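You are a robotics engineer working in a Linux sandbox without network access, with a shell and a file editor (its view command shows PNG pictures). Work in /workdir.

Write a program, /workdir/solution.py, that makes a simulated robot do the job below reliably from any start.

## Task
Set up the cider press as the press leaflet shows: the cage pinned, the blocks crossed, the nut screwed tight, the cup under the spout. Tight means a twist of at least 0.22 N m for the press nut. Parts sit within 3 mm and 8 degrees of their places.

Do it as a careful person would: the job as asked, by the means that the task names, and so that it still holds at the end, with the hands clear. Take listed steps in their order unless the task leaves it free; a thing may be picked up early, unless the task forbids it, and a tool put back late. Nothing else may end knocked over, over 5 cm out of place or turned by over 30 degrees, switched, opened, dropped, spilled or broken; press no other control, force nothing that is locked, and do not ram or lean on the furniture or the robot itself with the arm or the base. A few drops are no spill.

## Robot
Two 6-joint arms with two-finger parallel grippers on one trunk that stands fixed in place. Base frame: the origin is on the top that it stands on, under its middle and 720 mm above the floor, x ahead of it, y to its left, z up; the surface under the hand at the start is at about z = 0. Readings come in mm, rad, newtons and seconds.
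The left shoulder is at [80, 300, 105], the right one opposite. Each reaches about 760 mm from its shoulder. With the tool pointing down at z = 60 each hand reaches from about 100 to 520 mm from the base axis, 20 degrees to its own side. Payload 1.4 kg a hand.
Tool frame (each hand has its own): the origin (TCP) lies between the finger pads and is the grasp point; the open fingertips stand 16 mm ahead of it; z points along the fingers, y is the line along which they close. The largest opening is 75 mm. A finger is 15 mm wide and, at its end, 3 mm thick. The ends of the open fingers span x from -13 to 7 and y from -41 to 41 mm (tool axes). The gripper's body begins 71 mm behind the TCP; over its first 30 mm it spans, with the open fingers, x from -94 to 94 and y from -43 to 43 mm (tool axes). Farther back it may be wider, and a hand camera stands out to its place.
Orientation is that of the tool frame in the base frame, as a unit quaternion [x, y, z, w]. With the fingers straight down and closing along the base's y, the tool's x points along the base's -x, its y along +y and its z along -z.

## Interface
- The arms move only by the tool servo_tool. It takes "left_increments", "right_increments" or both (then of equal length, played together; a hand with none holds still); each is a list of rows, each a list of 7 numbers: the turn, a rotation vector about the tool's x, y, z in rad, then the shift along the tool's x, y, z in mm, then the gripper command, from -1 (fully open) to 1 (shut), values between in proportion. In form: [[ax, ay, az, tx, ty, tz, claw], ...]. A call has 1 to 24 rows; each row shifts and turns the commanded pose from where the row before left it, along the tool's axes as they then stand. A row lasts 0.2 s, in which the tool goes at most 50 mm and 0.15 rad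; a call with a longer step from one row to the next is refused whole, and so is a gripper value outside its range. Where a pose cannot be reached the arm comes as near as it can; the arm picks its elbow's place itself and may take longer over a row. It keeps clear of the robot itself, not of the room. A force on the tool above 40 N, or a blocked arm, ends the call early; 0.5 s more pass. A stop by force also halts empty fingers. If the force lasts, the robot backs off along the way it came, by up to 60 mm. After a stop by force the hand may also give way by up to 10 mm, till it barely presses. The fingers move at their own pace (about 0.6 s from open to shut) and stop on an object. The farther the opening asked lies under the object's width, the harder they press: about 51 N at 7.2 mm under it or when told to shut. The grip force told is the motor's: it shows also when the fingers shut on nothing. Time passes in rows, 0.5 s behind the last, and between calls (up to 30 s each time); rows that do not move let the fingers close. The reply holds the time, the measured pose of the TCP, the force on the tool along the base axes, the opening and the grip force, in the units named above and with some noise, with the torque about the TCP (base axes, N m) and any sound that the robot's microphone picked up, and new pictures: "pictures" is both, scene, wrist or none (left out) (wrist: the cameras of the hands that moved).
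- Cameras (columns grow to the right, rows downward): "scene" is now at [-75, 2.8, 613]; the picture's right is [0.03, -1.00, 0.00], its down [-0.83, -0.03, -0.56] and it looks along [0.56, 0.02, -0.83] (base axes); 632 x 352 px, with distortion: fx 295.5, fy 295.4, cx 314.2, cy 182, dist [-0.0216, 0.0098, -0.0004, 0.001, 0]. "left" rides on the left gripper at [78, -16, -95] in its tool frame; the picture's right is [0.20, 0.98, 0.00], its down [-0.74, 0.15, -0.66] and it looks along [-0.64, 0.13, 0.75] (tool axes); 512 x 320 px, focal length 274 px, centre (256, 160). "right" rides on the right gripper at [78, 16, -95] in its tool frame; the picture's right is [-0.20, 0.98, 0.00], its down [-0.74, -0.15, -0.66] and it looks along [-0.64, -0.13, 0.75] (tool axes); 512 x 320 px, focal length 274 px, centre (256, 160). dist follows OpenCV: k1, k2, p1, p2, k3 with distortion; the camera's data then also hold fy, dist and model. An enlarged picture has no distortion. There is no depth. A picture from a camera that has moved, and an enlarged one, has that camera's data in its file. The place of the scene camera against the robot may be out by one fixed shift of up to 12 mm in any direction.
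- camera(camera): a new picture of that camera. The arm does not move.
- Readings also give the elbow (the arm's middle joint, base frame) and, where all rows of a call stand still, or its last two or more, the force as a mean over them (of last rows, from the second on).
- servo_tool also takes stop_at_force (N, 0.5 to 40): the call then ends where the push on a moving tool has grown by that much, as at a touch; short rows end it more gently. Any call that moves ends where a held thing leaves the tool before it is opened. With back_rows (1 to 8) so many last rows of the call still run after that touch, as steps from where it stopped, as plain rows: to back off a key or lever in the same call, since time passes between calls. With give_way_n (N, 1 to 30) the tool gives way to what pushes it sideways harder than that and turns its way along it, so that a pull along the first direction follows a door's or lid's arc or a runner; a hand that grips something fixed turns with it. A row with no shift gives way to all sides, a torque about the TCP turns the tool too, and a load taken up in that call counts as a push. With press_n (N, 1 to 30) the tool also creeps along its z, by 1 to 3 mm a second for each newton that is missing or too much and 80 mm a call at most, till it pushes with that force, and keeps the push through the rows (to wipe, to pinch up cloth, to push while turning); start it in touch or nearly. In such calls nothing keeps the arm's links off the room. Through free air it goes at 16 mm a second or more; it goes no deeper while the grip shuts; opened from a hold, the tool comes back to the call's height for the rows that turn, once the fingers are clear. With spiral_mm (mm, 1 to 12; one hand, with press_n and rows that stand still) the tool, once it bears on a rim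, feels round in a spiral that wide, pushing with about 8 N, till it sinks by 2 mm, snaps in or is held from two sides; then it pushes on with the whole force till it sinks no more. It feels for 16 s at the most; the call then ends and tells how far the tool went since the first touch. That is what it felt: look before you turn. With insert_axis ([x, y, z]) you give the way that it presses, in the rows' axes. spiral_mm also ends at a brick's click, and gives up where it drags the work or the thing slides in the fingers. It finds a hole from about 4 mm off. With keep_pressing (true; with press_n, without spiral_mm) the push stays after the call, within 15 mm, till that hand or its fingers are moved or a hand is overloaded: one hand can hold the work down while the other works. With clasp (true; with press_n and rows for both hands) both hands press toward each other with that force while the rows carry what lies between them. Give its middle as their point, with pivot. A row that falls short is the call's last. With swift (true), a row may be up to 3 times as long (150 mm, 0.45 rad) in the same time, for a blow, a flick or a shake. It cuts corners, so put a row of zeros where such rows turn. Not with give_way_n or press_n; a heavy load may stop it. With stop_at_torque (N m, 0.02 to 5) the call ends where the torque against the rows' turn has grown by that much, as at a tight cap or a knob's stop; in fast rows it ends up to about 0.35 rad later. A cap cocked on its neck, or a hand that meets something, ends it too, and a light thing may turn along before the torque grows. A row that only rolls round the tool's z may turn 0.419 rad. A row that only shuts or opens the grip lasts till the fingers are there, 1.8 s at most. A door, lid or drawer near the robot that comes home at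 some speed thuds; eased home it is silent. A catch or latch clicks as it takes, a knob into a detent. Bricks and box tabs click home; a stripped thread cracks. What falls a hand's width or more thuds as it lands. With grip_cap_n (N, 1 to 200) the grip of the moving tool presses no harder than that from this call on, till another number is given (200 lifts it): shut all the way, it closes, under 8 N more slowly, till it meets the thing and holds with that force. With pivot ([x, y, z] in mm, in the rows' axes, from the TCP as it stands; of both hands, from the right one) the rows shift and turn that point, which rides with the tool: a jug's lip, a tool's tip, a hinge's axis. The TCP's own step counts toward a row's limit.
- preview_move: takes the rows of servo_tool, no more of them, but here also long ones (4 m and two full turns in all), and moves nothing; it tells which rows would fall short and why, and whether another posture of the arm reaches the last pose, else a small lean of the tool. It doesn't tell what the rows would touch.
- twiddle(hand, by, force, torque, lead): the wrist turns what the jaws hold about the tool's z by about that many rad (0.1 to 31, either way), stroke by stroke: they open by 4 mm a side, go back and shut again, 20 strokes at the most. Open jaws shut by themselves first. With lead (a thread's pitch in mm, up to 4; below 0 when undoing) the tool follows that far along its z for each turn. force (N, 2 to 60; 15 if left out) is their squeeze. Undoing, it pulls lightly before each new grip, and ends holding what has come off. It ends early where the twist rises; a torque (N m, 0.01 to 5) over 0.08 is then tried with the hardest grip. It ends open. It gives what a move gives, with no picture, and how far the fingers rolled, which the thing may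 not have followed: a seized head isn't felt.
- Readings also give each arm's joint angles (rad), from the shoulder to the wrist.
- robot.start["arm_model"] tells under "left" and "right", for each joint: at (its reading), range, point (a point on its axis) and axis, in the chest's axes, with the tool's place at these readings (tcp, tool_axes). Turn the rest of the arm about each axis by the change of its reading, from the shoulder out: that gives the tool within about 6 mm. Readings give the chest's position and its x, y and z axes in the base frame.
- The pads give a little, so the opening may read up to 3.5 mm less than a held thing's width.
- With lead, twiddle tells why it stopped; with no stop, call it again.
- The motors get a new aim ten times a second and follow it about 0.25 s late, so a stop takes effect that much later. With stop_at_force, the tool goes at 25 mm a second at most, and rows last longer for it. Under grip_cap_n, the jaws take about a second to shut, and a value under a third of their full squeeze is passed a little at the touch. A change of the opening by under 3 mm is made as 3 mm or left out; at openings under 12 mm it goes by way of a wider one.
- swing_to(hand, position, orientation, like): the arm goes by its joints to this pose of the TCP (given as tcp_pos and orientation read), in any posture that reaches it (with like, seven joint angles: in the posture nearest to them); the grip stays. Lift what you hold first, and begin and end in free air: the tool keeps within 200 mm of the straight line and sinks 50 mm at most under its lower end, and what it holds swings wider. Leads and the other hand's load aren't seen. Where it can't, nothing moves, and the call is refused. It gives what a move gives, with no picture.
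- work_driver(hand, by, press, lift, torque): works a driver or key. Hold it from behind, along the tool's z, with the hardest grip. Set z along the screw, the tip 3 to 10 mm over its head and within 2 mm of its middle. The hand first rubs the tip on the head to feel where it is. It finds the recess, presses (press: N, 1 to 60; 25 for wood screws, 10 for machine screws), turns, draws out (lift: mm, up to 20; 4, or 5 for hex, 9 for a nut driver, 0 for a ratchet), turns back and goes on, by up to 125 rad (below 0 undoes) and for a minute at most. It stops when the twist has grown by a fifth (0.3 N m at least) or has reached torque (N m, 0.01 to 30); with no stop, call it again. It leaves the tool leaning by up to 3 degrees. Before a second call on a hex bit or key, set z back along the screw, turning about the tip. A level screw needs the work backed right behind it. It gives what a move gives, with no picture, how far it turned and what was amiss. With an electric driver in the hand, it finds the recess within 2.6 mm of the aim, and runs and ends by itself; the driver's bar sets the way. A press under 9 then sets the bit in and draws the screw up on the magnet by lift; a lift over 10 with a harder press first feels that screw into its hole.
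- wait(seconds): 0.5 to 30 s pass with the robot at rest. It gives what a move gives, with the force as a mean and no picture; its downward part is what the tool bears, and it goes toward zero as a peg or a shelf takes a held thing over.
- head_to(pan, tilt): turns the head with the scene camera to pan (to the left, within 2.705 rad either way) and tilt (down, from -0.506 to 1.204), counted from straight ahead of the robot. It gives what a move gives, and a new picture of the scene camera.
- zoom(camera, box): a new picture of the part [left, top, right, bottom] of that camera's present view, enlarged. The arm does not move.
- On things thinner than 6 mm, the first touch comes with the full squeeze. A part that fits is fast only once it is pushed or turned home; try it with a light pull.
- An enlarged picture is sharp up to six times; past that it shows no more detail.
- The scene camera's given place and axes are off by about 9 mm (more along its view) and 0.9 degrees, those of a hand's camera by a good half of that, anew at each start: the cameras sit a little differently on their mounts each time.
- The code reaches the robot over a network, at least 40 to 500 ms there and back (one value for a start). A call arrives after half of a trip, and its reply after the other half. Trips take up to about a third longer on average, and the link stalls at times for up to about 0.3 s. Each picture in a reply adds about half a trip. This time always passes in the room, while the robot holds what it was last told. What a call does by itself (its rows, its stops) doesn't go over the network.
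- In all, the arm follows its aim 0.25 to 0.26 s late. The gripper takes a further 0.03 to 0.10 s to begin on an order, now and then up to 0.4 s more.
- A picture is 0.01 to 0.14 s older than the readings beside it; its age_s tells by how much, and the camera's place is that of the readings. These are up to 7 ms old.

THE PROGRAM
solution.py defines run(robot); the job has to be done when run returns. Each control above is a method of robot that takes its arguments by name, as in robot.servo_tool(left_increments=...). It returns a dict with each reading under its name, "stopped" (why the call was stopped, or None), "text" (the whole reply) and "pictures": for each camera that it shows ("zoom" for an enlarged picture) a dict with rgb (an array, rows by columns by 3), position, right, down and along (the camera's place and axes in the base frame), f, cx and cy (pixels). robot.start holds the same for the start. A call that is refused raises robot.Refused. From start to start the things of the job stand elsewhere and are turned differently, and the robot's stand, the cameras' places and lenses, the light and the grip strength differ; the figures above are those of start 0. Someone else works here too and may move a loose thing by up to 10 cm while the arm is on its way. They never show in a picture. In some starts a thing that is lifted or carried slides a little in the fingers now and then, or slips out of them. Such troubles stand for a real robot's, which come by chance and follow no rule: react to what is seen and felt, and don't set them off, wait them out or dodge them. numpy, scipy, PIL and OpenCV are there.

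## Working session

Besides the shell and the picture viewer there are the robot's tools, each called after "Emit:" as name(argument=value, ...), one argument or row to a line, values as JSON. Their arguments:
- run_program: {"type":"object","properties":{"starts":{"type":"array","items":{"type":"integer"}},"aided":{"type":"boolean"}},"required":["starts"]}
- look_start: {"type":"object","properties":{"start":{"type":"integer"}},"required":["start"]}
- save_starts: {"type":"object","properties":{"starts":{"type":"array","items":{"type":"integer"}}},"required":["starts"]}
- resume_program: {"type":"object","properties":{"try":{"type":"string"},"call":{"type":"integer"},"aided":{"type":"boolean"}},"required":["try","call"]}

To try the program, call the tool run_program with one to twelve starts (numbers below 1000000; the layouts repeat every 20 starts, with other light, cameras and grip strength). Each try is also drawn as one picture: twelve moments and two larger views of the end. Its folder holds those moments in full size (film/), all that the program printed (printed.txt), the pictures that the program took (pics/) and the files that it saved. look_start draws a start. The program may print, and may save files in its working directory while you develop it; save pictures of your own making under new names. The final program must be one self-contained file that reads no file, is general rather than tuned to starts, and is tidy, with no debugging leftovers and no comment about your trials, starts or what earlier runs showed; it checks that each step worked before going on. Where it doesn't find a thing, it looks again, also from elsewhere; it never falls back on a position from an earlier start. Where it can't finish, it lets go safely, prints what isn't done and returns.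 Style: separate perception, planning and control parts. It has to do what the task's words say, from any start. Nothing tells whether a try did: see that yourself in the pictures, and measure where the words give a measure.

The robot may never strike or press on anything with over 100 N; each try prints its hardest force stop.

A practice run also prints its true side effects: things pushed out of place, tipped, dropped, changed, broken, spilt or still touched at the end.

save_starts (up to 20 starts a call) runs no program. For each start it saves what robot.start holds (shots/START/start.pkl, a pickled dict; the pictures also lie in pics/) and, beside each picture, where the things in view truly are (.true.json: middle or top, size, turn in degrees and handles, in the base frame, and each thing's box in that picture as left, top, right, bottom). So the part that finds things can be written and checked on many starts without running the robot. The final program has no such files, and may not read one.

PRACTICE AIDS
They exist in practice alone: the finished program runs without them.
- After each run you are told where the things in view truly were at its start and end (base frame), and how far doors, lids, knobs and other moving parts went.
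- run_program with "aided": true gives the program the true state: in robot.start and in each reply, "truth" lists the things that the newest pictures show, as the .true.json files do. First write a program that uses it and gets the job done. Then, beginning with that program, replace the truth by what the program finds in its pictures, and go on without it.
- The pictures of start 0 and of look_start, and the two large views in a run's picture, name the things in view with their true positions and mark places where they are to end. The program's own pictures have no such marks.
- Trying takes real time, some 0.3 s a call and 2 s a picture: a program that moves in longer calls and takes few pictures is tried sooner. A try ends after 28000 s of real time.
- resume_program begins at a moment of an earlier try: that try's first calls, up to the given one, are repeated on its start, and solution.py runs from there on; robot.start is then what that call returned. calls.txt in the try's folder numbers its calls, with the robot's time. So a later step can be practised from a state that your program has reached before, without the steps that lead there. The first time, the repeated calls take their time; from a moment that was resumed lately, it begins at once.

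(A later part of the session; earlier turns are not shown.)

```bash
cd /workdir; cat src/g_plan.py
```

```text
# ======================================================================================
# Planning: grips, places and routes
# ======================================================================================

PARK = np.array([0.0, -0.55, 1.65, 0.65, np.pi / 2, 0.0])
PICK_ROOM, RELEASE_ROOM = 16, 6  # how much wider than the thing the fingers open
HUB, STIR_RADIUS, FINGERTIP = 31, 32.0, np.array([1.3, 0.0, TIP])


class Trouble(Exception):
    """A step did not go as planned."""


def room_solids():
    """The table top and the shelves beside it."""
    s = Shape()
    s.brick((-300, 900), (-900, 900), (-200, 0), slack=-2.5)
    s.brick((-300, 900), (-900, -650), (0, 900))
    return Solids.joined([s.finish().solids, STAND])


ROOM = room_solids()


def turns(count):
    return [pose(R=rz(2 * np.pi * n / count)) for n in range(count)]


def spins(kind):
    """The turns after which a thing is the same for the hand."""
    return turns(kind.folds or 24)


def upright(T):
    return tilt(T) < 0.8


class Grip:
    """A way to hold a thing: the tool's pose in the thing's frame, and the width between the pads."""

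    def __init__(self, tool, width, cost=0.0):
        self.tool, self.width, self.cost = tool, width, cost

    def opening(self, room):
        return min(round(self.width + room), 75)


def holds(kind):
    """Where the pads may take a thing: (point, heading of the fingers' flat side, width, cost)."""
    if kind in HALVES:
        return [((70.26 * math.cos(a), 70.26 * math.sin(a), 85 - depth), a + side, 10, 0.7 * (a - np.pi / 2) ** 2 + 3 / depth)
                for a in np.radians(np.arange(10, 180, 20)) for side in (np.pi / 2, -np.pi / 2) for depth in (8, 11)]
    if kind is LID:
        return [((0, KNOB_Y, 21.5), heading(T), 15, 0) for T in turns(24)]
    if kind is BLOCK:
        return [((x, 0, z), 0, 22, (x / 45) ** 2 + z / 30) for x in range(-36, 37, 6) for z in (13, 16.5)]
    if kind is PLATE:
        return [((x, 0, 6.5), 0, 48, (x / 30) ** 2) for x in (0, 10, -10, 20, -20, 30, -30, 38, -38)]
    if kind is NUT:
        return ([((0, 0, 15), yaw, HUB, yaw ** 2) for yaw in (0, 0.25, -0.25, 0.5, -0.5)]
                + [((x, 0, 16), 0, 9.6, 1.0) for x in (31, -31)])
    height, width = {PIN: (62, 17), WASHER: (5.5, 35), CUP: (27, 56)}[kind]
    return [((0, 0, height), 0, width, 0)]


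@functools.lru_cache(None)
def grips(kind, steep=False):
    """The grips on a kind of thing. The steep ones serve to stand up what has fallen over."""
    found, most = [], 66 if steep else 48
    for ((x, y, z), yaw, width, cost), lean in itertools.product(holds(kind), np.radians(np.arange(-most, most + 1, 6))):
        under_pad = 5.7 * abs(math.sin(lean)) + 4 * math.cos(lean)
        tool = tool_pose([x, y, max(z, under_pad + 1.2)], yaw, lean) @ pose(-PAD)
        if gripper_solids("left", width + 1).at(tool).gap_to(kind.shape.solids, 2) > -1.6:
            found.append(Grip(tool, width, cost + (lean - 0.1) ** 2))
    return found


def swung(q, angle):
    """The posture with the whole arm swung up about the shoulder."""
    return np.maximum(q - [0, angle, 0, 0, 0, 0], np.minimum(JOINT_LOW + 0.6, q))


def raised(hand, q, height):
    """The posture with the pads straight above where they are. Higher up, the tool has to lean outward for that."""
    frames = link_frames(hand, q)
    pads, across = frames[-1] @ pose(PAD), frames[0][:3, 1]
    for lean, room in ((0, 0.15), (height / 800, 0.1), (height / 400, 0.03)):
        higher = inverse(hand, pose(pads[:3, 3] + height * UP, rot(-across * lean) @ pads[:3, :3]) @ pose(-PAD))
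        if joint_room(higher) > min(room, joint_room(q) - 0.02):
            return higher
    return swung(q, height / 350)


def near_pose(T, grip):
    """From here the open hand goes straight to a grip on a thing at this pose."""
    tool, away = T @ grip.tool, 1.2 * UP + T[:3, 2]
    return shifted(tool, 24 * unit(away - (away @ tool[:3, 1]) * tool[:3, 1]))


def posture_cost(q):
    room = joint_room(q)
    if room < 0.06 or abs(q[4] - np.pi / 2) > 1.1:
        return np.inf
    return 12 * max(0.25 - room, 0) ** 2 + 0.15 * (q[4] - np.pi / 2) ** 2 + 0.03 * q[5] ** 2 + 0.6 * max(1.1 - q[2], 0)


def clearance(hand, q, gap, obstacles, load=None, most=30.0):
    """The free room round an arm and its load, which is given in tool axes."""
    frames = link_frames(hand, q)
    links = [link.at(F) for link, F in zip(LINKS, frames)]
    front = [solids.at(frames[-1]) for solids in (gripper_solids(hand, gap), load) if solids]
    room = min(solids.gap_to(obstacles, most) for solids in front + [Solids.joined(links[1:])])
    for own, spare in ((Solids.joined(links[:2]), 6), (links[2], -2)):
        room = min(room, *(solids.gap_to(own, most - spare) + spare for solids in front))
    return room


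def hover_pose(hand, near, gap, obstacles):
    """A little way back from a near pose, where the hand's camera has a good view; that pose itself if there is no room."""
    q = inverse(hand, near)
    for T in (near @ pose([0, 0, -42]), forward(hand, raised(hand, q, 38)), near @ pose([0, 0, -20])) if q is not None else ():
        if joint_room(inverse(hand, T)) > 0.04 and clearance(hand, inverse(hand, T), gap, obstacles, most=7) > 6:
            return T
    return near


def pointing(hand, point, turn, lean):
    """The tool's pose with the shut fingers' tip at a point, leaning away from the shoulder but for a turn."""
    return tool_pose(point, math.atan2(point[1] - 300 * SIDE[hand], point[0] - 60) + turn, lean) @ pose(-FINGERTIP)


def stirring(nut, R, angle):
    """The tool's pose with the shut fingers' tip on the circle of the nut's wings, just under them."""
    return pose(nut[:3, 3] + rz(angle) @ [STIR_RADIUS, 0, 10] - R @ FINGERTIP, R)


class Site:
    """Where a thing is taken up or put down.

    goal: gives its pose there, by the latest estimate; spins: the turns of that pose that do as well;
    way: the shifts by which it comes or goes, the farthest first; room: how much wider than it the fingers open;
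    landmarks: the things that the goal goes by; ahead: solids that will be in the way by the time it is used.
    """

    def __init__(self, planner, thing, goal, way, room, turned=None, landmarks=(), ahead=()):
        self.thing, self.goal, self.way, self.room, self.landmarks = thing, goal, way, room, landmarks
        self.spins, self.planner = turned or spins(thing.kind), planner
        self.poses = [goal() @ spin for spin in self.spins]
        self.obstacles = {hand: Solids.joined([planner.obstacles(hand, [thing]), *ahead]) for hand in SIDE}
        self.reach, self.best = functools.lru_cache(None)(self.reach), functools.lru_cache(None)(self.best)

    def reach(self, hand, grip):
        """The poses that the arm reaches with this grip, as (cost, index), the cheapest first."""
        found = []
        for index, T in enumerate(self.poses):
            tool, cost = T @ grip.tool, 0.0
            if tool[2, 2] < -0.38:
                for spot in (shifted(tool, self.way[0]), shifted(tool, 24 * UP), tool):
                    cost = max(cost, posture_cost(inverse(hand, spot))) if cost < np.inf else cost
                found.append((cost + self.planner.reluctance(hand, tool) if cost < np.inf else cost, index))
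        return sorted(f for f in found if f[0] < np.inf)

    def bound(self, hand, grip):
        return min(self.reach(hand, grip), default=[np.inf])[0]

    def clearance(self, hand, grip, T):
        tool, near, own = T @ grip.tool, near_pose(T, grip), self.thing.shape.solids.at(T)
        wide, least = grip.opening(self.room), 8.0
        checks = [(tool, wide, 0)] + [(shifted(tool, shift), round(grip.width), 0) for shift in self.way]
        for spot, gap, wanted in checks + [(near, wide, 2)]:
            q = inverse(hand, spot)
            least = min(least, -9 if q is None else clearance(hand, q, gap, self.obstacles[hand], most=14) - wanted)
            if least < -4:
                return least
        if least > 1.5 and hover_pose(hand, near, wide, self.obstacles[hand]) is near:
            least = 1.5
        return min(least, *(gripper_solids(hand, wide).at(spot).gap_to(own, 8) + 1.5 for spot in (tool, near)))

    def opening(self, hand, grip, T):
        """How far the fingers can open here to let go."""
        for room in (PICK_ROOM, 11):
            fingers = gripper_solids(hand, grip.opening(room))
            if all(fingers.at(spot).gap_to(self.obstacles[hand], 4) > 2 for spot in (T @ grip.tool, near_pose(T, grip))):
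                return grip.opening(room)
        return grip.opening(RELEASE_ROOM)

    def best(self, hand, grip, least=-1.0):
        """The cost and the index of the pose with which this grip does best here, with at least so much room."""
        best = (np.inf, None)
        for cost, index in self.reach(hand, grip):
            if cost >= best[0]:
                break
            room = self.clearance(hand, grip, self.poses[index])
            cost += 0.06 * max(5 - room, 0) ** 2 if room > least else np.inf
            best = min(best, (cost, index), key=lambda b: b[0])
        return best


def cheapest(sites, choices, limit=np.inf, count=1):
    """The few (cost, hand, grip) that do best at all these sites."""
    bounds = []
    for hand, grip in choices:
        bound = grip.cost
        for site in sites:
            bound += site.bound(hand, grip) if bound < limit else 0
        bounds.append((bound, hand, grip))
    found = []
    for bound, hand, grip in sorted(bounds, key=lambda b: b[0]):
        if bound >= (found[-1][0] if len(found) == count else limit):
            break
        cost = grip.cost
        for site in sites:
            cost += site.best(hand, grip)[0] if cost < limit else 0
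        if cost < limit:
            found = sorted(found + [(cost, hand, grip)], key=lambda f: f[0])[:count]
    return found


class Transfer:
    """One hand takes a thing from a site; `spot` is where it puts it down to take it anew, if it has to."""

    def __init__(self, cost, hand, grip, pick, spot=None):
        self.cost, self.hand, self.grip, self.thing, self.spot = cost, hand, grip, pick.thing, spot
        self.spin, self.way = pick.spins[pick.best(hand, grip)[1]], pick.way


class Planner:
    REGRIP_COST = 1.6

    def __init__(self, world):
        self.world, self.shunned = world, []

    def reluctance(self, hand, tool):
        """The extra cost of a tool pose like those at which something has gone wrong."""
        twists = [twist_between(T, tool) for other, T in self.shunned if other == hand and norm((T - tool)[:3, 3]) < 35]
        return sum(2.0 for twist in twists if norm(twist[3:]) < 0.25)

    def obstacles(self, hand, apart=(), parked=True):
        """What an arm has to keep clear of. The other arm counts as parked, or else as it stands."""
        world, other = self.world, next(h for h in SIDE if h != hand)
        parts = [ROOM] + ([arm_solids(other, PARK)] if parked else [world.robot_solids([other])])
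        for thing in world.things:
            if thing not in apart and not thing.hand:
                solids = world.solids(thing)
                solids.slack = solids.slack - 2.5 * (thing.kind in BOARDS)
                parts.append(solids)
        return Solids.joined(parts)

    # ---- bringing things from place to place

    def lift(self, kind, T):
        """The shifts by which a thing leaves a place on the table or in a holder, the farthest first."""
        return [55 * T[:3, 2], 36 * T[:3, 2], 15 * T[:3, 2]] if kind is PIN and upright(T) else [30 * UP]

    def pick_site(self, thing, way=None, ahead=()):
        T = self.world.pose(thing)
        return Site(self, thing, lambda: T, self.lift(thing.kind, T) if way is None else way, PICK_ROOM, ahead=ahead)

    def spot_site(self, thing, spot, room=PICK_ROOM, ahead=()):
        return Site(self, thing, lambda: spot, self.lift(thing.kind, spot), room, ahead=ahead)

    def spots(self, thing):
        """Free and level places where a thing may be put down: a few for each heading. A pin needs a holder."""
        world, shape = self.world, thing.shape
        others = Solids.joined([STAND] + [world.solids(t) for t in world.things if t is not thing and t.kind not in BOARDS])
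        if thing.kind is PIN:
            holders = [world.pose(board) @ pose([*at, BOARD_TOP]) for board in world.of_kind(CAGE_BOARD) for at in PIN_HOLDERS]
            yield from (T for T in holders if shape.solids.at(T).gap_to(others) > 5)
            return
        grid = np.array([[x, y, 0.0] for x in range(150, 500, 25) for y in range(-450, 451, 25)])
        foot = shape.skin[shape.skin[:, 2] < 5][::3]
        for turn in turns(12)[:12 // (thing.kind.folds or 12)]:
            taken = []
            for middle, count in (([290, 40, 0], 3), ([250, -330, 0], 5), (world.centre(thing) * [1, 1, 0], 6)):
                for point in grid[np.argsort(np.linalg.norm(grid - middle, axis=1))[:200]]:
                    if len(taken) < count and all(norm(point - other) > 60 for other in taken):
                        T = shifted(turn, point - apply(turn, shape.centre * [1, 1, 0]))
                        if shape.solids.at(shifted(T, 5 * UP)).gap_to(others, 16) > 15:
                            heights = np.array([world.ground(apply(T, foot) + 10 * spin[:3, 0]) for spin in turns(4)])
                            if np.ptp(heights) < 2.5:
                                taken.append(point)
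                                yield shifted(T, heights.mean() * UP)

    def choices(self, thing):
        return [(hand, grip) for hand in SIDE for grip in grips(thing.kind, not upright(self.world.pose(thing)))]

    def taking(self, pick, limit=np.inf):
        """The best way just to take a thing; None if there is none."""
        return next((Transfer(*found, pick) for found in cheapest([pick], self.choices(pick.thing), limit)), None)

    def transfer(self, pick, place, ahead=()):
        """The best way to bring a thing to a site, with a stop on the table if need be; None if there is none.
        If solids are ahead, it always stops, where they will leave it within reach."""
        thing, choices = pick.thing, self.choices(pick.thing)
        best = None if ahead else next((Transfer(*found, pick) for found in cheapest([place, pick], choices)), None)
        if best and (thing.kind is PIN or best.cost < self.REGRIP_COST + 1):
            return best
        firsts, seconds = ([found for hand in SIDE for found in cheapest([site], [c for c in choices if c[0] == hand], count=14)]
                           for site in (pick, place))
        for spot in self.spots(thing) if firsts and seconds else ():
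            limit = (best.cost if best else np.inf) - self.REGRIP_COST
            site = self.spot_site(thing, spot, ahead=ahead)
            for later, _, _ in cheapest([site, place], [f[1:] for f in seconds], limit - min(f[0] for f in firsts)):
                for cost, hand, grip in cheapest([site, pick], [f[1:] for f in firsts], limit - later):
                    best = Transfer(cost + later + self.REGRIP_COST, hand, grip, pick, spot)
        return best

    def aside(self, thing, grip, preferred=()):
        """A site where a held thing can be put down; None if there is none."""
        sites = (self.spot_site(thing, spot, RELEASE_ROOM) for spot in itertools.chain(preferred, self.spots(thing)))
        return next((site for site in sites if site.best(thing.hand, grip)[0] < 4), None)

    def drag(self, thing):
        """For a thing with a hole that no grip reaches: the hand, its pose with a fingertip in that hole, and the shift
        that brings the thing within reach; None if there is none."""
        world, T, shape = self.world, self.world.pose(thing), thing.shape
        hole, floor = apply(T, 2 * shape.centre) - 3 * UP, apply(T, shape.hull)[:, 2].min()
        others = Solids.joined([STAND] + [world.solids(t) for t in world.things if t is not thing and t.kind not in BOARDS])
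        tools = [(hand, pointing(hand, hole, turn, lean)) for lean in (0.4, 0.55, 0.25, 0.7)
                 for turn in (0, 0.4, -0.4, 0.8, -0.8) for hand in SIDE]
        shifts = sorted((length * turn[:3, 0] for length in (60, 110) for turn in turns(12)),
                        key=lambda shift: norm((hole + shift)[:2] - [400, 20]) + 0.7 * norm(shift))
        for shift in shifts:
            grounds = [world.ground(apply(T, shape.skin) + share * shift) for share in (0.6, 1)]
            path = [shape.solids.at(shifted(T, share * shift + 2 * UP)).gap_to(others) for share in (0.3, 0.6, 1)]
            if np.max(grounds) > floor + 4 or np.ptp(grounds[1]) > 2 or min(path) < 5:
                continue
            end = self.spot_site(thing, pose([*(hole + shift)[:2], grounds[1].mean()], rz(heading(T))))
            for hand, tool in tools if cheapest([end], self.choices(thing), 2.5) else ():
                postures = [inverse(hand, shifted(tool, s)) for s in (0 * UP, 20 * UP, shift / 2, shift, shift + 20 * UP)]
                if all(posture_cost(q) < np.inf and clearance(hand, q, 0, end.obstacles[hand], most=5) > 2 for q in postures):
                    return hand, tool, shift

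    # ---- turning the nut

    def stir(self, nut):
        """The hand and the tool's orientation with which a fingertip can go round the nut."""
        T, found = self.world.pose(nut), []
        for hand, turn, lean in itertools.product(SIDE, (0, 0.3, -0.3, 0.6, -0.6), (0.45, 0.55, 0.7)):
            R = pointing(hand, T[:3, 3], turn, lean)[:3, :3]
            postures = [inverse(hand, shifted(stirring(T, R, a), z * UP)) for a in np.arange(8) * np.pi / 4 for z in (0, 30)]
            found.append((max(map(posture_cost, postures)) + 3 * lean + 0.3 * turn ** 2, hand, R, postures))
        for cost, hand, R, postures in sorted(found, key=lambda f: f[0]):
            obstacles = self.obstacles(hand, [nut])
            if cost < np.inf and all(clearance(hand, q, 0, obstacles, most=5) > 3 for q in postures):
                return hand, R
        raise Trouble("no finger can go round the nut")

    def stroke(self, nut):
        """How to take the nut by its hub so as to turn it farthest clockwise, and how far that is."""
        pick, step, found = self.pick_site(nut, [24 * UP]), 0.15, []
        for hand, grip in self.choices(nut):
            for cost, index in pick.reach(hand, grip) if grip.width == HUB else ():
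                tools = (pick.poses[index] @ pose(R=rz(-step * n)) @ grip.tool for n in range(1, 23))
                tools = list(itertools.takewhile(lambda T: posture_cost(inverse(hand, T)) < 0.7 > posture_cost(
                    inverse(hand, shifted(T, 24 * UP))), tools))
                found.append((cost + grip.cost, hand, grip, index, tools))
        best = (np.inf, None, 0.0)
        for cost, hand, grip, index, tools in sorted(found, key=lambda f: f[0] - 2 * step * len(f[4])):
            if cost - 2 * step * len(tools) < best[0] and pick.clearance(hand, grip, pick.poses[index]) > 1:
                free = list(itertools.takewhile(lambda T: all(clearance(
                    hand, inverse(hand, shifted(T, z * UP)), grip.opening(PICK_ROOM), pick.obstacles[hand], most=4) > 2
                    for z in (0, 24)), tools))
                if len(free) > 1 and cost - 2 * step * len(free) < best[0]:
                    best = (cost - 2 * step * len(free), (hand, grip, pick.spins[index]), step * len(free))
        if best[1] is None:
            raise Trouble("no grip can turn the nut")
        return (*best[1], best[2])

    # ---- moving through free air

    def route(self, hand, goal, load=None):
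        """The postures by which an arm gets to a goal posture, each with its share of the wanted room."""
        world = self.world
        start, obstacles = world.joints(hand), self.obstacles(hand, parked=False)
        solids = load and load.shape.solids.at(world.filter.value[load])
        wanted, gap = 16 + 2 * min(world.doubt(hand), 15), round(world.gap[hand])

        @functools.lru_cache(None)
        def room(q):
            return clearance(hand, np.array(q), gap, obstacles, solids, wanted)

        least, best = min(room(tuple(start)), room(tuple(goal)), 6) - 2, (np.inf, None)
        vias = [[(height, raised(hand, q, height)) for height in (0, 30, 60, 100, 150, 220)]
                + [(40 + 400 * angle, swung(q, angle)) for angle in (0.2, 0.4, 0.7, 1.2)] for q in (start, goal)]
        for (a, first), (b, second) in sorted(itertools.product(*vias), key=lambda pair: pair[0][0] + pair[1][0]):
            corners, cost, chain = [start, first, second, goal], 0.06 * (a + b), []
            for A, B in zip(corners, corners[1:]):
                steps = math.ceil(norm((B - A) * [500, 500, 400, 250, 200, 110]) / 18 - 0.01)
                chain += [tuple(A + (B - A) * (n + 1) / steps) for n in range(steps)]
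            for q in chain[2::4] + chain[::4] + chain[1::2]:
                if cost < best[0]:
                    cost += 14 * (1 - room(q) / wanted) ** 2 + 60 * (room(q) < least) if room(q) > min(least, 0) else np.inf
            best = min(best, (cost, chain), key=lambda c: c[0])
        if best[1] is None:
            raise Trouble("there is no free route")
        return [(np.array(q), room(q) / wanted) for q in best[1]]

    def view(self, hand, point, distance=330.0):
        """A posture with room to spare from which the hand's camera sees a point; None if there is none."""
        obstacles, mount = self.obstacles(hand), self.world.filter.value[hand, "mount"]
        outward = math.atan2(point[1] - 300 * SIDE[hand], point[0] - 60)
        others = [self.world.solids(t) for t in self.world.things if norm(self.world.centre(t) - point) > 60]
        blockers, found = Solids.joined(others + [STAND]), []
        for turn, lean, far in itertools.product((0, 0.5, -0.5, 1, -1, 1.6, -1.6), (0.15, 0.4, 0.65, -0.15), (1, 0.8, 1.25)):
            T = tool_pose([0, 0, 0], outward + turn, lean)
            T = shifted(T, point - apply(T @ mount, np.array([0, 0.2, 1]) * distance * far))
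            q = inverse(hand, T)
            if posture_cost(q) < np.inf and not blockers.hide(np.array([point]), apply(T, mount[:3, 3]))[0]:
                found.append((posture_cost(q) + 0.2 * abs(turn) + lean ** 2 + abs(far - 1), tuple(q)))
        wanted = 20 + 2 * min(self.world.doubt(hand), 15)
        return next((np.array(q) for _, q in sorted(found) if clearance(hand, np.array(q), 75, obstacles, most=60) > wanted), None)


# ======================================================================================
# Planning: the leaflet's steps
# ======================================================================================

LID_TOP, PLATE_TOP, NUT_SEAT = POMACE + 11.1, POMACE + 67.1, POMACE + 77.5
THREAD_START, PITCH = 196.0, 1.75
CUP_OUT, BLOCK_OUT = 140.5, 32.0
STACKED = (LID, BLOCK, PLATE, WASHER)


class Step:
    """One part's place in the frame of the press, and the shifts (in the part's frame) by which it gets there."""

    def __init__(self, name, kind, at, yaw, way):
        self.name, self.kind, self.place, self.way = name, kind, pose(at, rz(yaw)), np.array(way, float)
        self.spins = turns(24) if kind is NUT else spins(kind)
        self.tries, self.passed = 0, False

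    def lies_on(self, other):
        return self.kind in STACKED and other.kind in STACKED and self.place[2, 3] > other.place[2, 3]

    def misfit(self, T, goal):
        """How far a part at this pose is from its goal: sideways, upward and in angle."""
        spin = self.nearest_spin(T, goal)
        points = [self.kind.shape.centre] + [(x, 0, 56) for x in (EYE_X, -EYE_X) if self.kind in HALVES]
        shifts = apply(T, points) - apply(goal @ spin, points)
        angle = norm(rotvec((inv(goal @ spin) @ T)[:3, :3])) if len(self.spins) < 3 else tilt(inv(goal) @ T)
        return np.linalg.norm(shifts[:, :2], axis=1).max(), shifts[0, 2], angle

    def nearest_spin(self, T, goal):
        return max(self.spins, key=lambda spin: np.trace(inv(goal @ spin) @ T))


def leaflet_steps():
    half_way, pin_way = [(0, 12, 78), (0, 12, 25), (0, 12, 4), (0, 0, 2.5)], [(0, 0, 64), (0, 0, 43), (0, 0, 20)]
    lid_way, block_way = [(0, 32, 56), (0, 0.5, 33), (0, 0.5, 6)], [(0, 14, 45), (0, 0, 27), (0, 0, 4)]
    pin_foot = FLOOR + HIGH_EYE[1] - PIN_SHAFT
    return [Step("the low-eyed cage half", LOW_HALF, (0, 0, FLOOR), 0, half_way),
            Step("the high-eyed cage half", HIGH_HALF, (0, 0, FLOOR), np.pi, half_way),
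            Step("the far locking pin", PIN, (EYE_X, 0, pin_foot), 0, pin_way),
            Step("the locking pin by the spout", PIN, (-EYE_X, 0, pin_foot), 0, pin_way),
            Step("the far lid", LID, (0, 0, POMACE), -np.pi / 2, lid_way),
            Step("the near lid", LID, (0, 0, POMACE), np.pi / 2, lid_way),
            Step("the left lower block", BLOCK, (0, BLOCK_OUT, LID_TOP), 0, block_way),
            Step("the right lower block", BLOCK, (0, -BLOCK_OUT, LID_TOP), np.pi, block_way),
            Step("the far upper block", BLOCK, (BLOCK_OUT, 0, LID_TOP + 22), -np.pi / 2, block_way),
            Step("the near upper block", BLOCK, (-BLOCK_OUT, 0, LID_TOP + 22), np.pi / 2, block_way),
            Step("the thrust plate", PLATE, (0, 0, LID_TOP + 44), 0, [(0, 0, 64), (0, 0, 49), (0, 0, 28), (0, 0, 5)]),
            Step("the washer", WASHER, (0, 0, PLATE_TOP), 0, [(0, 0, 52), (0, 0, 37), (0, 0, 18), (0, 0, 4)]),
            Step("the press nut", NUT, (0, 0, THREAD_START + 0.7), 0, [(0, 0, 30), (0, 0, 15.5), (0, 0, 6)]),
            Step("the cup", CUP, (-CUP_OUT, 0, 0), 0, [(-28, 0, 70), (-28, 0, 3), (0, 0, 3)])]
```

```bash
cd /workdir; cat src/h_control.py src/i_skills.py
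```

```text
# ======================================================================================
# Control: moving the arms and the fingers
# ======================================================================================

FAST, CARRY, TURNING, STEADY, SLOW = 44.0, 32.0, 26.0, 12.0, 5.0  # mm a row; 330 mm count as one rad
MOST_ROWS, TOUCH = 24, 18.0
PAD_CORNERS = PAD + np.array([[20, 0, 0], [-20, 0, 0], [0, 25, 0], [0, -25, 0]])


def row_time(A, B, pace):
    twist = twist_between(A, B)
    return max(norm(twist[:3]), 330 * norm(twist[3:])) / pace


def paced(start, legs):
    """Poses a row apart, through legs (pose, pace), starting and ending gently. Also gives the legs left over."""
    poses, times = [start], [0.0]
    while legs and times[-1] < MOST_ROWS - 6:
        T, pace = legs[0]
        time, left = row_time(poses[-1], T, pace), MOST_ROWS - 4 - times[-1]
        poses.append(T if time <= left else moved(poses[-1], twist_between(poses[-1], T) * left / time))
        times.append(times[-1] + min(time, left) + 1e-9)
        legs = legs[1:] if time <= left else legs
    ramp = min(2.5, times[-1] / 2)
    middles = np.arange(math.ceil(times[-1] + ramp + 0.2)) + 0.5
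    speeds = np.minimum(np.minimum(middles, middles[::-1]), max(ramp, 0.5))
    at = np.interp(np.cumsum(speeds) / speeds.sum() * times[-1], times, np.arange(len(times))).clip(max=len(times) - 1 - 1e-9)
    return [moved(poses[int(a)], twist_between(poses[int(a)], poses[int(a) + 1]) * (a % 1)) for a in at], legs


class Arms:
    def __init__(self, robot, world):
        self.robot, self.world, self.readings = robot, world, robot.start
        self.claw = {hand: -1.0 for hand in SIDE}
        self.load = {hand: None for hand in SIDE}
        self.width = {hand: 0.0 for hand in SIDE}

    def play(self, hand, poses, **options):
        """Sends the arm from the first pose through the others, one a row. Tells whether it was stopped."""
        twists = [twist_between(A, B) for A, B in zip(poses, poses[1:])]
        rows = [[*map(float, twist[3:]), *map(float, twist[:3]), self.claw[hand]] for twist in twists]
        try:
            self.readings = self.robot.servo_tool(**{hand + "_increments": rows}, **options)
        except self.robot.Refused as refusal:
            raise Trouble(f"a move was refused ({refusal})")
        self.world.take(self.readings)
        thing, width, stopped = self.load[hand], self.width[hand], self.readings["stopped"] or ""
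        if thing and ("left the tool" in stopped or self.world.gap[hand] < max(width - 7, width / 2)):
            self.unload(hand)
            thing.fallen = True
            raise Trouble(f"the {thing.kind.name} slipped out of the fingers")
        return bool(stopped)

    def follow(self, hand, legs, **options):
        """Moves the tool through legs (pose as the arm reads it, pace). Tells whether it was stopped."""
        poses = [self.world.read[hand]]
        while legs:
            start = poses[-1]
            poses, legs = paced(start, legs)
            if self.play(hand, [start] + poses, **options):
                return True
        return False

    def travel(self, hand, route):
        top = CARRY if self.load[hand] else FAST
        legs = [(forward(hand, self.world.joints_to_read(hand, q)), np.clip(top * room, STEADY, top)) for q, room in route]
        if self.follow(hand, legs) or (legs and norm((self.world.read[hand] - legs[-1][0])[:3, 3]) > 30):
            raise Trouble("the arm was stopped on its way")

    def glide(self, hand, poses, pace=STEADY, **options):
        """Moves the tool straight through true poses. Tells whether it was stopped."""
        poses = [self.world.pose_to_read(hand, T) for T in poses]
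        if any(T is None for T in poses):
            raise Trouble("a pose is out of reach")
        return self.follow(hand, [(T, pace) for T in poses], **options)

    def miss(self, hand, T):
        """How far the load, or else the pads, are from where this tool pose has them. Height counts half."""
        thing = self.load[hand]
        points = apply(self.world.filter.value[thing], thing.shape.hull) if thing else PAD_CORNERS
        shifts = (apply(self.world.tool(hand), points) - apply(T, points)) * [1, 1, 0.5]
        return norm(shifts) / math.sqrt(len(points))

    def settle(self, hand, T, within, most=9.0):
        """The joints are soft, so what is left of a move is made up for; in all by `most`, in case something is in
        the way. Tells whether the tool has about got there."""
        for _ in range(4):
            left = norm((self.world.tool(hand) - T)[:3, 3])
            most -= left
            if self.miss(hand, T) <= within or most < 0:
                break
            self.glide(hand, [T], SLOW)
        return self.miss(hand, T) < within + 1.3

    def twist(self, hand):
        """The twist that the hand reads about the upright through its pads."""
        lever = self.world.read[hand][:3, :3] @ PAD / 1000
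        return abs((self.readings[hand + "_wrist_torque"] - np.cross(lever, self.readings[hand + "_ft_force"]))[2])

    def set_gap(self, hand, gap):
        self.claw[hand] = float(np.clip(1 - gap / 37.5, -1, 1))

    def move_fingers(self, hand, gap, **options):
        self.set_gap(hand, gap)
        self.play(hand, [self.world.read[hand]] * 2, **options)

    def shut(self, hand, thing, grip):
        """Shuts the fingers on a thing that lies between them as the grip has it."""
        self.move_fingers(hand, 0, grip_cap_n=18.0 if thing.kind is CUP else 200.0)
        if not -5 < self.world.gap[hand] - grip.width < 3.5:
            raise Trouble(f"the fingers did not shut well on the {thing.kind.name}")

    def grasp(self, hand, thing, grip):
        self.shut(hand, thing, grip)
        self.world.attach(thing, hand, grip.tool)
        self.load[hand], self.width[hand] = thing, grip.width

    def grip(self, hand):
        """How the hand holds its load now."""
        return Grip(inv(self.world.filter.value[self.load[hand]]), self.width[hand])

    def unload(self, hand):
        self.world.detach(self.load[hand])
        self.load[hand] = None

    def release(self, hand, gap):
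        self.unload(hand)
        self.move_fingers(hand, gap)


# ======================================================================================
# Control: taking, putting and screwing, guided by the pictures
# ======================================================================================

REST = 0.3 * UP  # where a thing is let go, against its place
SEATED_TWIST, TIGHT_TWIST = 0.25, 0.48  # N m; the readings hold up to about 0.15 of the joints' own friction


class Skills:
    def __init__(self, world, watcher, planner, arms):
        self.world, self.watcher, self.planner, self.arms = world, watcher, planner, arms
        self.origin = []  # the place on the table that the load came from, if it did

    # ---- getting about

    def go(self, hand, q):
        other = next(h for h in SIDE if h != hand)
        for mover, goal in ((other, PARK), (hand, q)):
            if abs(self.world.joints(mover) - goal).max() > (0.12 if goal is PARK else 0.01):
                self.arms.travel(mover, self.planner.route(mover, goal, self.arms.load[mover]))

    def go_to(self, hand, T):
        q = inverse(hand, T)
        if joint_room(q) < 0:
            raise Trouble("a pose is out of reach")
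        self.go(hand, q)

    def park(self):
        self.go("left", PARK)

    def unfold(self):
        """From the start, both arms go up and back, out of the head's view."""
        world, arms = self.world, self.arms
        for hand in SIDE:
            arms.follow(hand, [(shifted(world.read[hand], 70 * UP) @ pose(R=ry(-0.45)), FAST)])
            arms.travel(hand, [(world.joints(hand) + (PARK - world.joints(hand)) * n / 12, 1.0) for n in range(1, 13)])

    def withdraw(self, hand):
        """Takes a hand up from whatever it is at."""
        world, arms = self.world, self.arms
        if abs(world.joints(hand) - PARK).max() > 0.12:
            if not arms.load[hand] and arms.claw[hand] == 1 and world.gap[hand] > 3:
                arms.move_fingers(hand, world.gap[hand] + 10)
            arms.travel(hand, [(raised(hand, world.joints(hand), height), 0.2) for height in (20, 40)])

    def back_off(self, hand, near):
        """Takes the fingers out by way of a near pose, to where the hand's camera sees what they have left."""
        hover = hover_pose(hand, near, round(self.world.gap[hand]), self.planner.obstacles(hand))
        self.arms.glide(hand, [near, hover], 9)

    def look_from(self, hand, point, distance=330.0):
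        """Brings a hand's camera to see a point and gives its picture; None if there is no such view."""
        q = self.planner.view(hand, np.array(point, float), distance)
        if q is not None:
            self.go(hand, q)
            return self.watcher.hand_picture(hand)

    def fail(self, hand, tool, why):
        """Gives up a move; the planner then prefers other poses of the tool."""
        self.planner.shunned.append((hand, tool))
        raise Trouble(why)

    # ---- taking

    def reach_for(self, hand, thing, grip, hover=True):
        """Brings the open fingers round a thing, looking on the way."""
        world, arms, name = self.world, self.arms, thing.kind.name
        planned = world.pose(thing)

        def check_place():
            if thing.lost or norm((world.pose(thing) - planned)[:3, 3]) > 14:
                raise Trouble(f"the {name} is not where it was")

        arms.set_gap(hand, grip.opening(PICK_ROOM))
        if hover:
            self.go_to(hand, hover_pose(hand, near_pose(planned, grip), grip.opening(PICK_ROOM), self.planner.obstacles(hand)))
            self.watcher.look(hand, [thing])
            check_place()
            arms.glide(hand, [near_pose(world.pose(thing), grip)])
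        else:
            self.go_to(hand, near_pose(planned, grip))
        shown = self.watcher.sees(hand, thing)
        check_place()
        T = world.pose(thing)
        if not shown:
            self.fail(hand, T @ grip.tool, f"the {name} does not show before the fingers")
        if self.planner.pick_site(thing, [10 * UP]).clearance(hand, grip, T) < -3.5:
            raise Trouble(f"there is no room for the fingers at the {name}")
        arrived = arms.settle(hand, near_pose(T, grip), 2.0, 25)
        if not arrived or arms.glide(hand, [T @ grip.tool], SLOW, stop_at_force=TOUCH) or not arms.settle(hand, T @ grip.tool, 1.1):
            self.fail(hand, T @ grip.tool, f"the fingers did not get to the {name}")

    def take(self, plan):
        world, arms, hand, thing = self.world, self.arms, plan.hand, plan.thing
        world.turn_frame(thing, plan.spin)
        self.reach_for(hand, thing, plan.grip)
        self.origin = [] if thing.fitted else [world.pose(thing)]
        self.planner.shunned.append((hand, world.tool(hand)))
        arms.grasp(hand, thing, plan.grip)
        self.planner.shunned.pop()
        way = [shifted(world.tool(hand), shift) for shift in reversed(plan.way)]
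        if arms.glide(hand, way, 8, stop_at_force=30 if thing.fitted else None) or norm((world.tool(hand) - way[-1])[:3, 3]) > 16:
            raise Trouble(f"the {thing.kind.name} does not come free")
        self.watcher.look(hand, [thing])

    def drag(self, thing, hand, tool, shift):
        """Pulls a thing along the table, with a fingertip in its hole."""
        world, arms, planned = self.world, self.arms, self.world.centre(thing)
        arms.set_gap(hand, 0)
        self.go_to(hand, shifted(tool, 20 * UP))
        if not self.watcher.inspect(hand, thing) or norm(world.centre(thing) - planned) > 14:
            raise Trouble(f"the {thing.kind.name} is not where it was")
        tool = shifted(tool, world.centre(thing) - planned)
        arms.settle(hand, shifted(tool, 20 * UP), 1.0, 25)
        arms.glide(hand, [tool], SLOW)
        arms.settle(hand, tool, 0.8)
        first = world.tool(hand)
        arms.glide(hand, [shifted(first, -7 * UP), shifted(first, shift - 7 * UP)], SLOW, stop_at_force=TOUCH)
        T, gone = world.pose(thing), (world.tool(hand) - first)[:3, 3] * [1, 1, 0]
        world.turn_frame(thing, inv(T) @ shifted(T, gone))
        world.loosen(thing, 4, 0.15)
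        self.back_off(hand, shifted(world.tool(hand), 30 * UP))
        if not self.watcher.inspect(hand, thing):
            raise Trouble(f"the {thing.kind.name} did not follow the finger")

    # ---- putting

    def align(self, site, target, within, most):
        """Looks and corrects until the load is at a target, which moves with the estimate. Tells whether it got there."""
        thing, hand = site.thing, site.thing.hand
        for _ in range(3):
            self.watcher.inspect(hand, thing, site.landmarks)
            small = self.arms.miss(hand, target()) < within + 1.2
            if not self.arms.settle(hand, target(), within, most):
                return False
            if small:
                break
        return True

    def lower(self, site, surely=True):
        """Carries the load along a site's way until it is down. Where it meets something it backs out and tries again;
        if it need not go surely to its place, it stays where it meets the ground."""
        world, arms, thing, hand = self.world, self.arms, site.thing, site.thing.hand
        index = site.best(hand, arms.grip(hand), -3.5)[1]
        if index is None:
            raise Trouble(f"the {thing.kind.name} cannot be put down as it is held")

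        def target(shift):
            return shifted(site.goal() @ site.spins[index], shift) @ arms.grip(hand).tool

        way = [*site.way, REST]
        if arms.miss(hand, target(way[0])) > 12:
            self.go_to(hand, target(way[0]))
        for _ in range(3):
            world.loosen(thing, 1.0, 0.03)
            for n, shift in enumerate(way):
                stopped = n > 0 and arms.glide(hand, [target(shift)], SLOW, stop_at_force=TOUCH)
                precise = n > 0 and norm((shift - way[-1])[:2]) < 14 and (n < 2 or shift[2] < 15)
                if stopped or not self.align(site, functools.partial(target, shift), 0.7 if precise else 1.6, 9 if n else 30):
                    break
                if surely and n < len(way) - 1:
                    self.check_load(site, site.goal() @ site.spins[index])
            else:
                return
            if not surely and n == len(way) - 1:
                return
            world.jolt(0.5, 0.005)
            arms.glide(hand, [target(shift) for shift in way[max(n - 1, 0)::-1]], 8)
        self.fail(hand, target(REST), f"the {thing.kind.name} does not go into its place")

    def check_load(self, site, T):
        thing, hand = site.thing, site.thing.hand
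        for mark in site.landmarks:
            if mark.lost or (mark.kind is PRESS and mark.misses > 1):
                raise Trouble(f"the {mark.kind.name} is not where it was")
        if thing.misses > 3 or site.clearance(hand, self.arms.grip(hand), T) < -4.5:
            raise Trouble(f"the {thing.kind.name} has slid in the fingers")

    def let_go(self, site):
        world, arms, thing, hand = self.world, self.arms, site.thing, site.thing.hand
        grip, T = arms.grip(hand), world.pose(thing)
        arms.release(hand, site.opening(hand, grip, T))
        thing.fitted = bool(site.landmarks) and thing.kind is not CUP
        self.back_off(hand, near_pose(T, grip))
        return self.watcher.inspect(hand, thing, site.landmarks)

    def put(self, site, surely=True):
        """Puts the load down at a site. Tells whether it shows there afterwards."""
        self.lower(site, surely)
        return self.let_go(site)

    def set_down(self, thing):
        """Puts the load back where it came from, or else on a free spot."""
        site = self.planner.aside(thing, self.arms.grip(thing.hand), self.origin)
        self.origin = []
        if not site:
            raise Trouble(f"there is no spot for the {thing.kind.name}")
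        self.put(site, surely=False)

    # ---- screwing

    def note_turn(self, nut, angle, doubt):
        """Takes in that the nut has been turned clockwise."""
        self.world.turn_frame(nut, pose([0, 0, -PITCH * angle / (2 * np.pi)], rz(-angle)))
        self.world.loosen(nut, 0.2 + 0.06 * angle, [0.005, 0.005, doubt])
        self.world.jolt(0.4, 0.01)

    def stir(self, nut, angle, landmarks):
        """Runs the loose nut down its thread: one fingertip goes round and pushes a wing."""
        world, arms, (hand, R) = self.world, self.arms, self.planner.stir(nut)
        arms.set_gap(hand, 0)
        self.go_to(hand, shifted(stirring(world.pose(nut), R, heading(world.pose(nut)) + np.pi / 2), 28 * UP))
        self.watcher.inspect(hand, nut, landmarks)
        T = world.pose(nut)
        circle = [shifted(stirring(T, R, heading(T) + np.pi / 2 - a), -UP * PITCH * a / (2 * np.pi))
                  for a in np.linspace(0, angle + 1.3, round(6 * angle) + 8)]
        arms.settle(hand, shifted(circle[0], 28 * UP), 1.5, 25)
        if arms.glide(hand, circle[:1], SLOW, stop_at_force=TOUCH) or not arms.settle(hand, circle[0], 1.5):
            raise Trouble("the fingertip did not get between the nut's wings")
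        nut.threaded = True
        self.note_turn(nut, angle, 0.3)
        if arms.glide(hand, circle[1:] + circle[-2:-5:-1], 9):
            raise Trouble("the fingertip was stopped on its way round")
        self.back_off(hand, shifted(circle[-4], 26 * UP))
        self.watcher.find_turn(nut, self.watcher.hand_picture(hand))
        self.watcher.inspect(hand, nut, landmarks)

    def stroke(self, nut):
        """Turns the nut by its hub as far as the arm goes, and tightens it once it seats. Tells whether it is tight."""
        world, arms, (hand, grip, spin, angle) = self.world, self.arms, self.planner.stroke(nut)
        world.turn_frame(nut, spin)
        self.reach_for(hand, nut, grip, hover=False)
        arms.shut(hand, nut, grip)
        nut.threaded, first = True, world.tool(hand)

        def turned():
            return -wrap(heading(world.tool(hand) @ inv(first)) + angle / 2) + angle / 2

        def turn(by, pace, **options):
            axis, T = pose(world.pose(nut)[:3, 3]), world.tool(hand)
            arc = [axis @ pose([0, 0, -PITCH * a / (2 * np.pi)], rz(-a)) @ inv(axis) @ T for a in np.linspace(0, by, round(8 * by) + 2)]
            return arms.glide(hand, arc[1:], pace, **options)

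        if turn(angle, TURNING, stop_at_torque=SEATED_TWIST) or arms.twist(hand) > SEATED_TWIST:
            for _ in range(25):
                if arms.twist(hand) > TIGHT_TWIST or turned() > angle + 0.05:
                    break
                turn(0.03, SLOW)
        tight = arms.twist(hand) > TIGHT_TWIST
        self.note_turn(nut, turned(), 0.05)
        arms.move_fingers(hand, grip.opening(PICK_ROOM))
        arms.glide(hand, [shifted(world.tool(hand), 28 * UP)], 9)
        return tight
```

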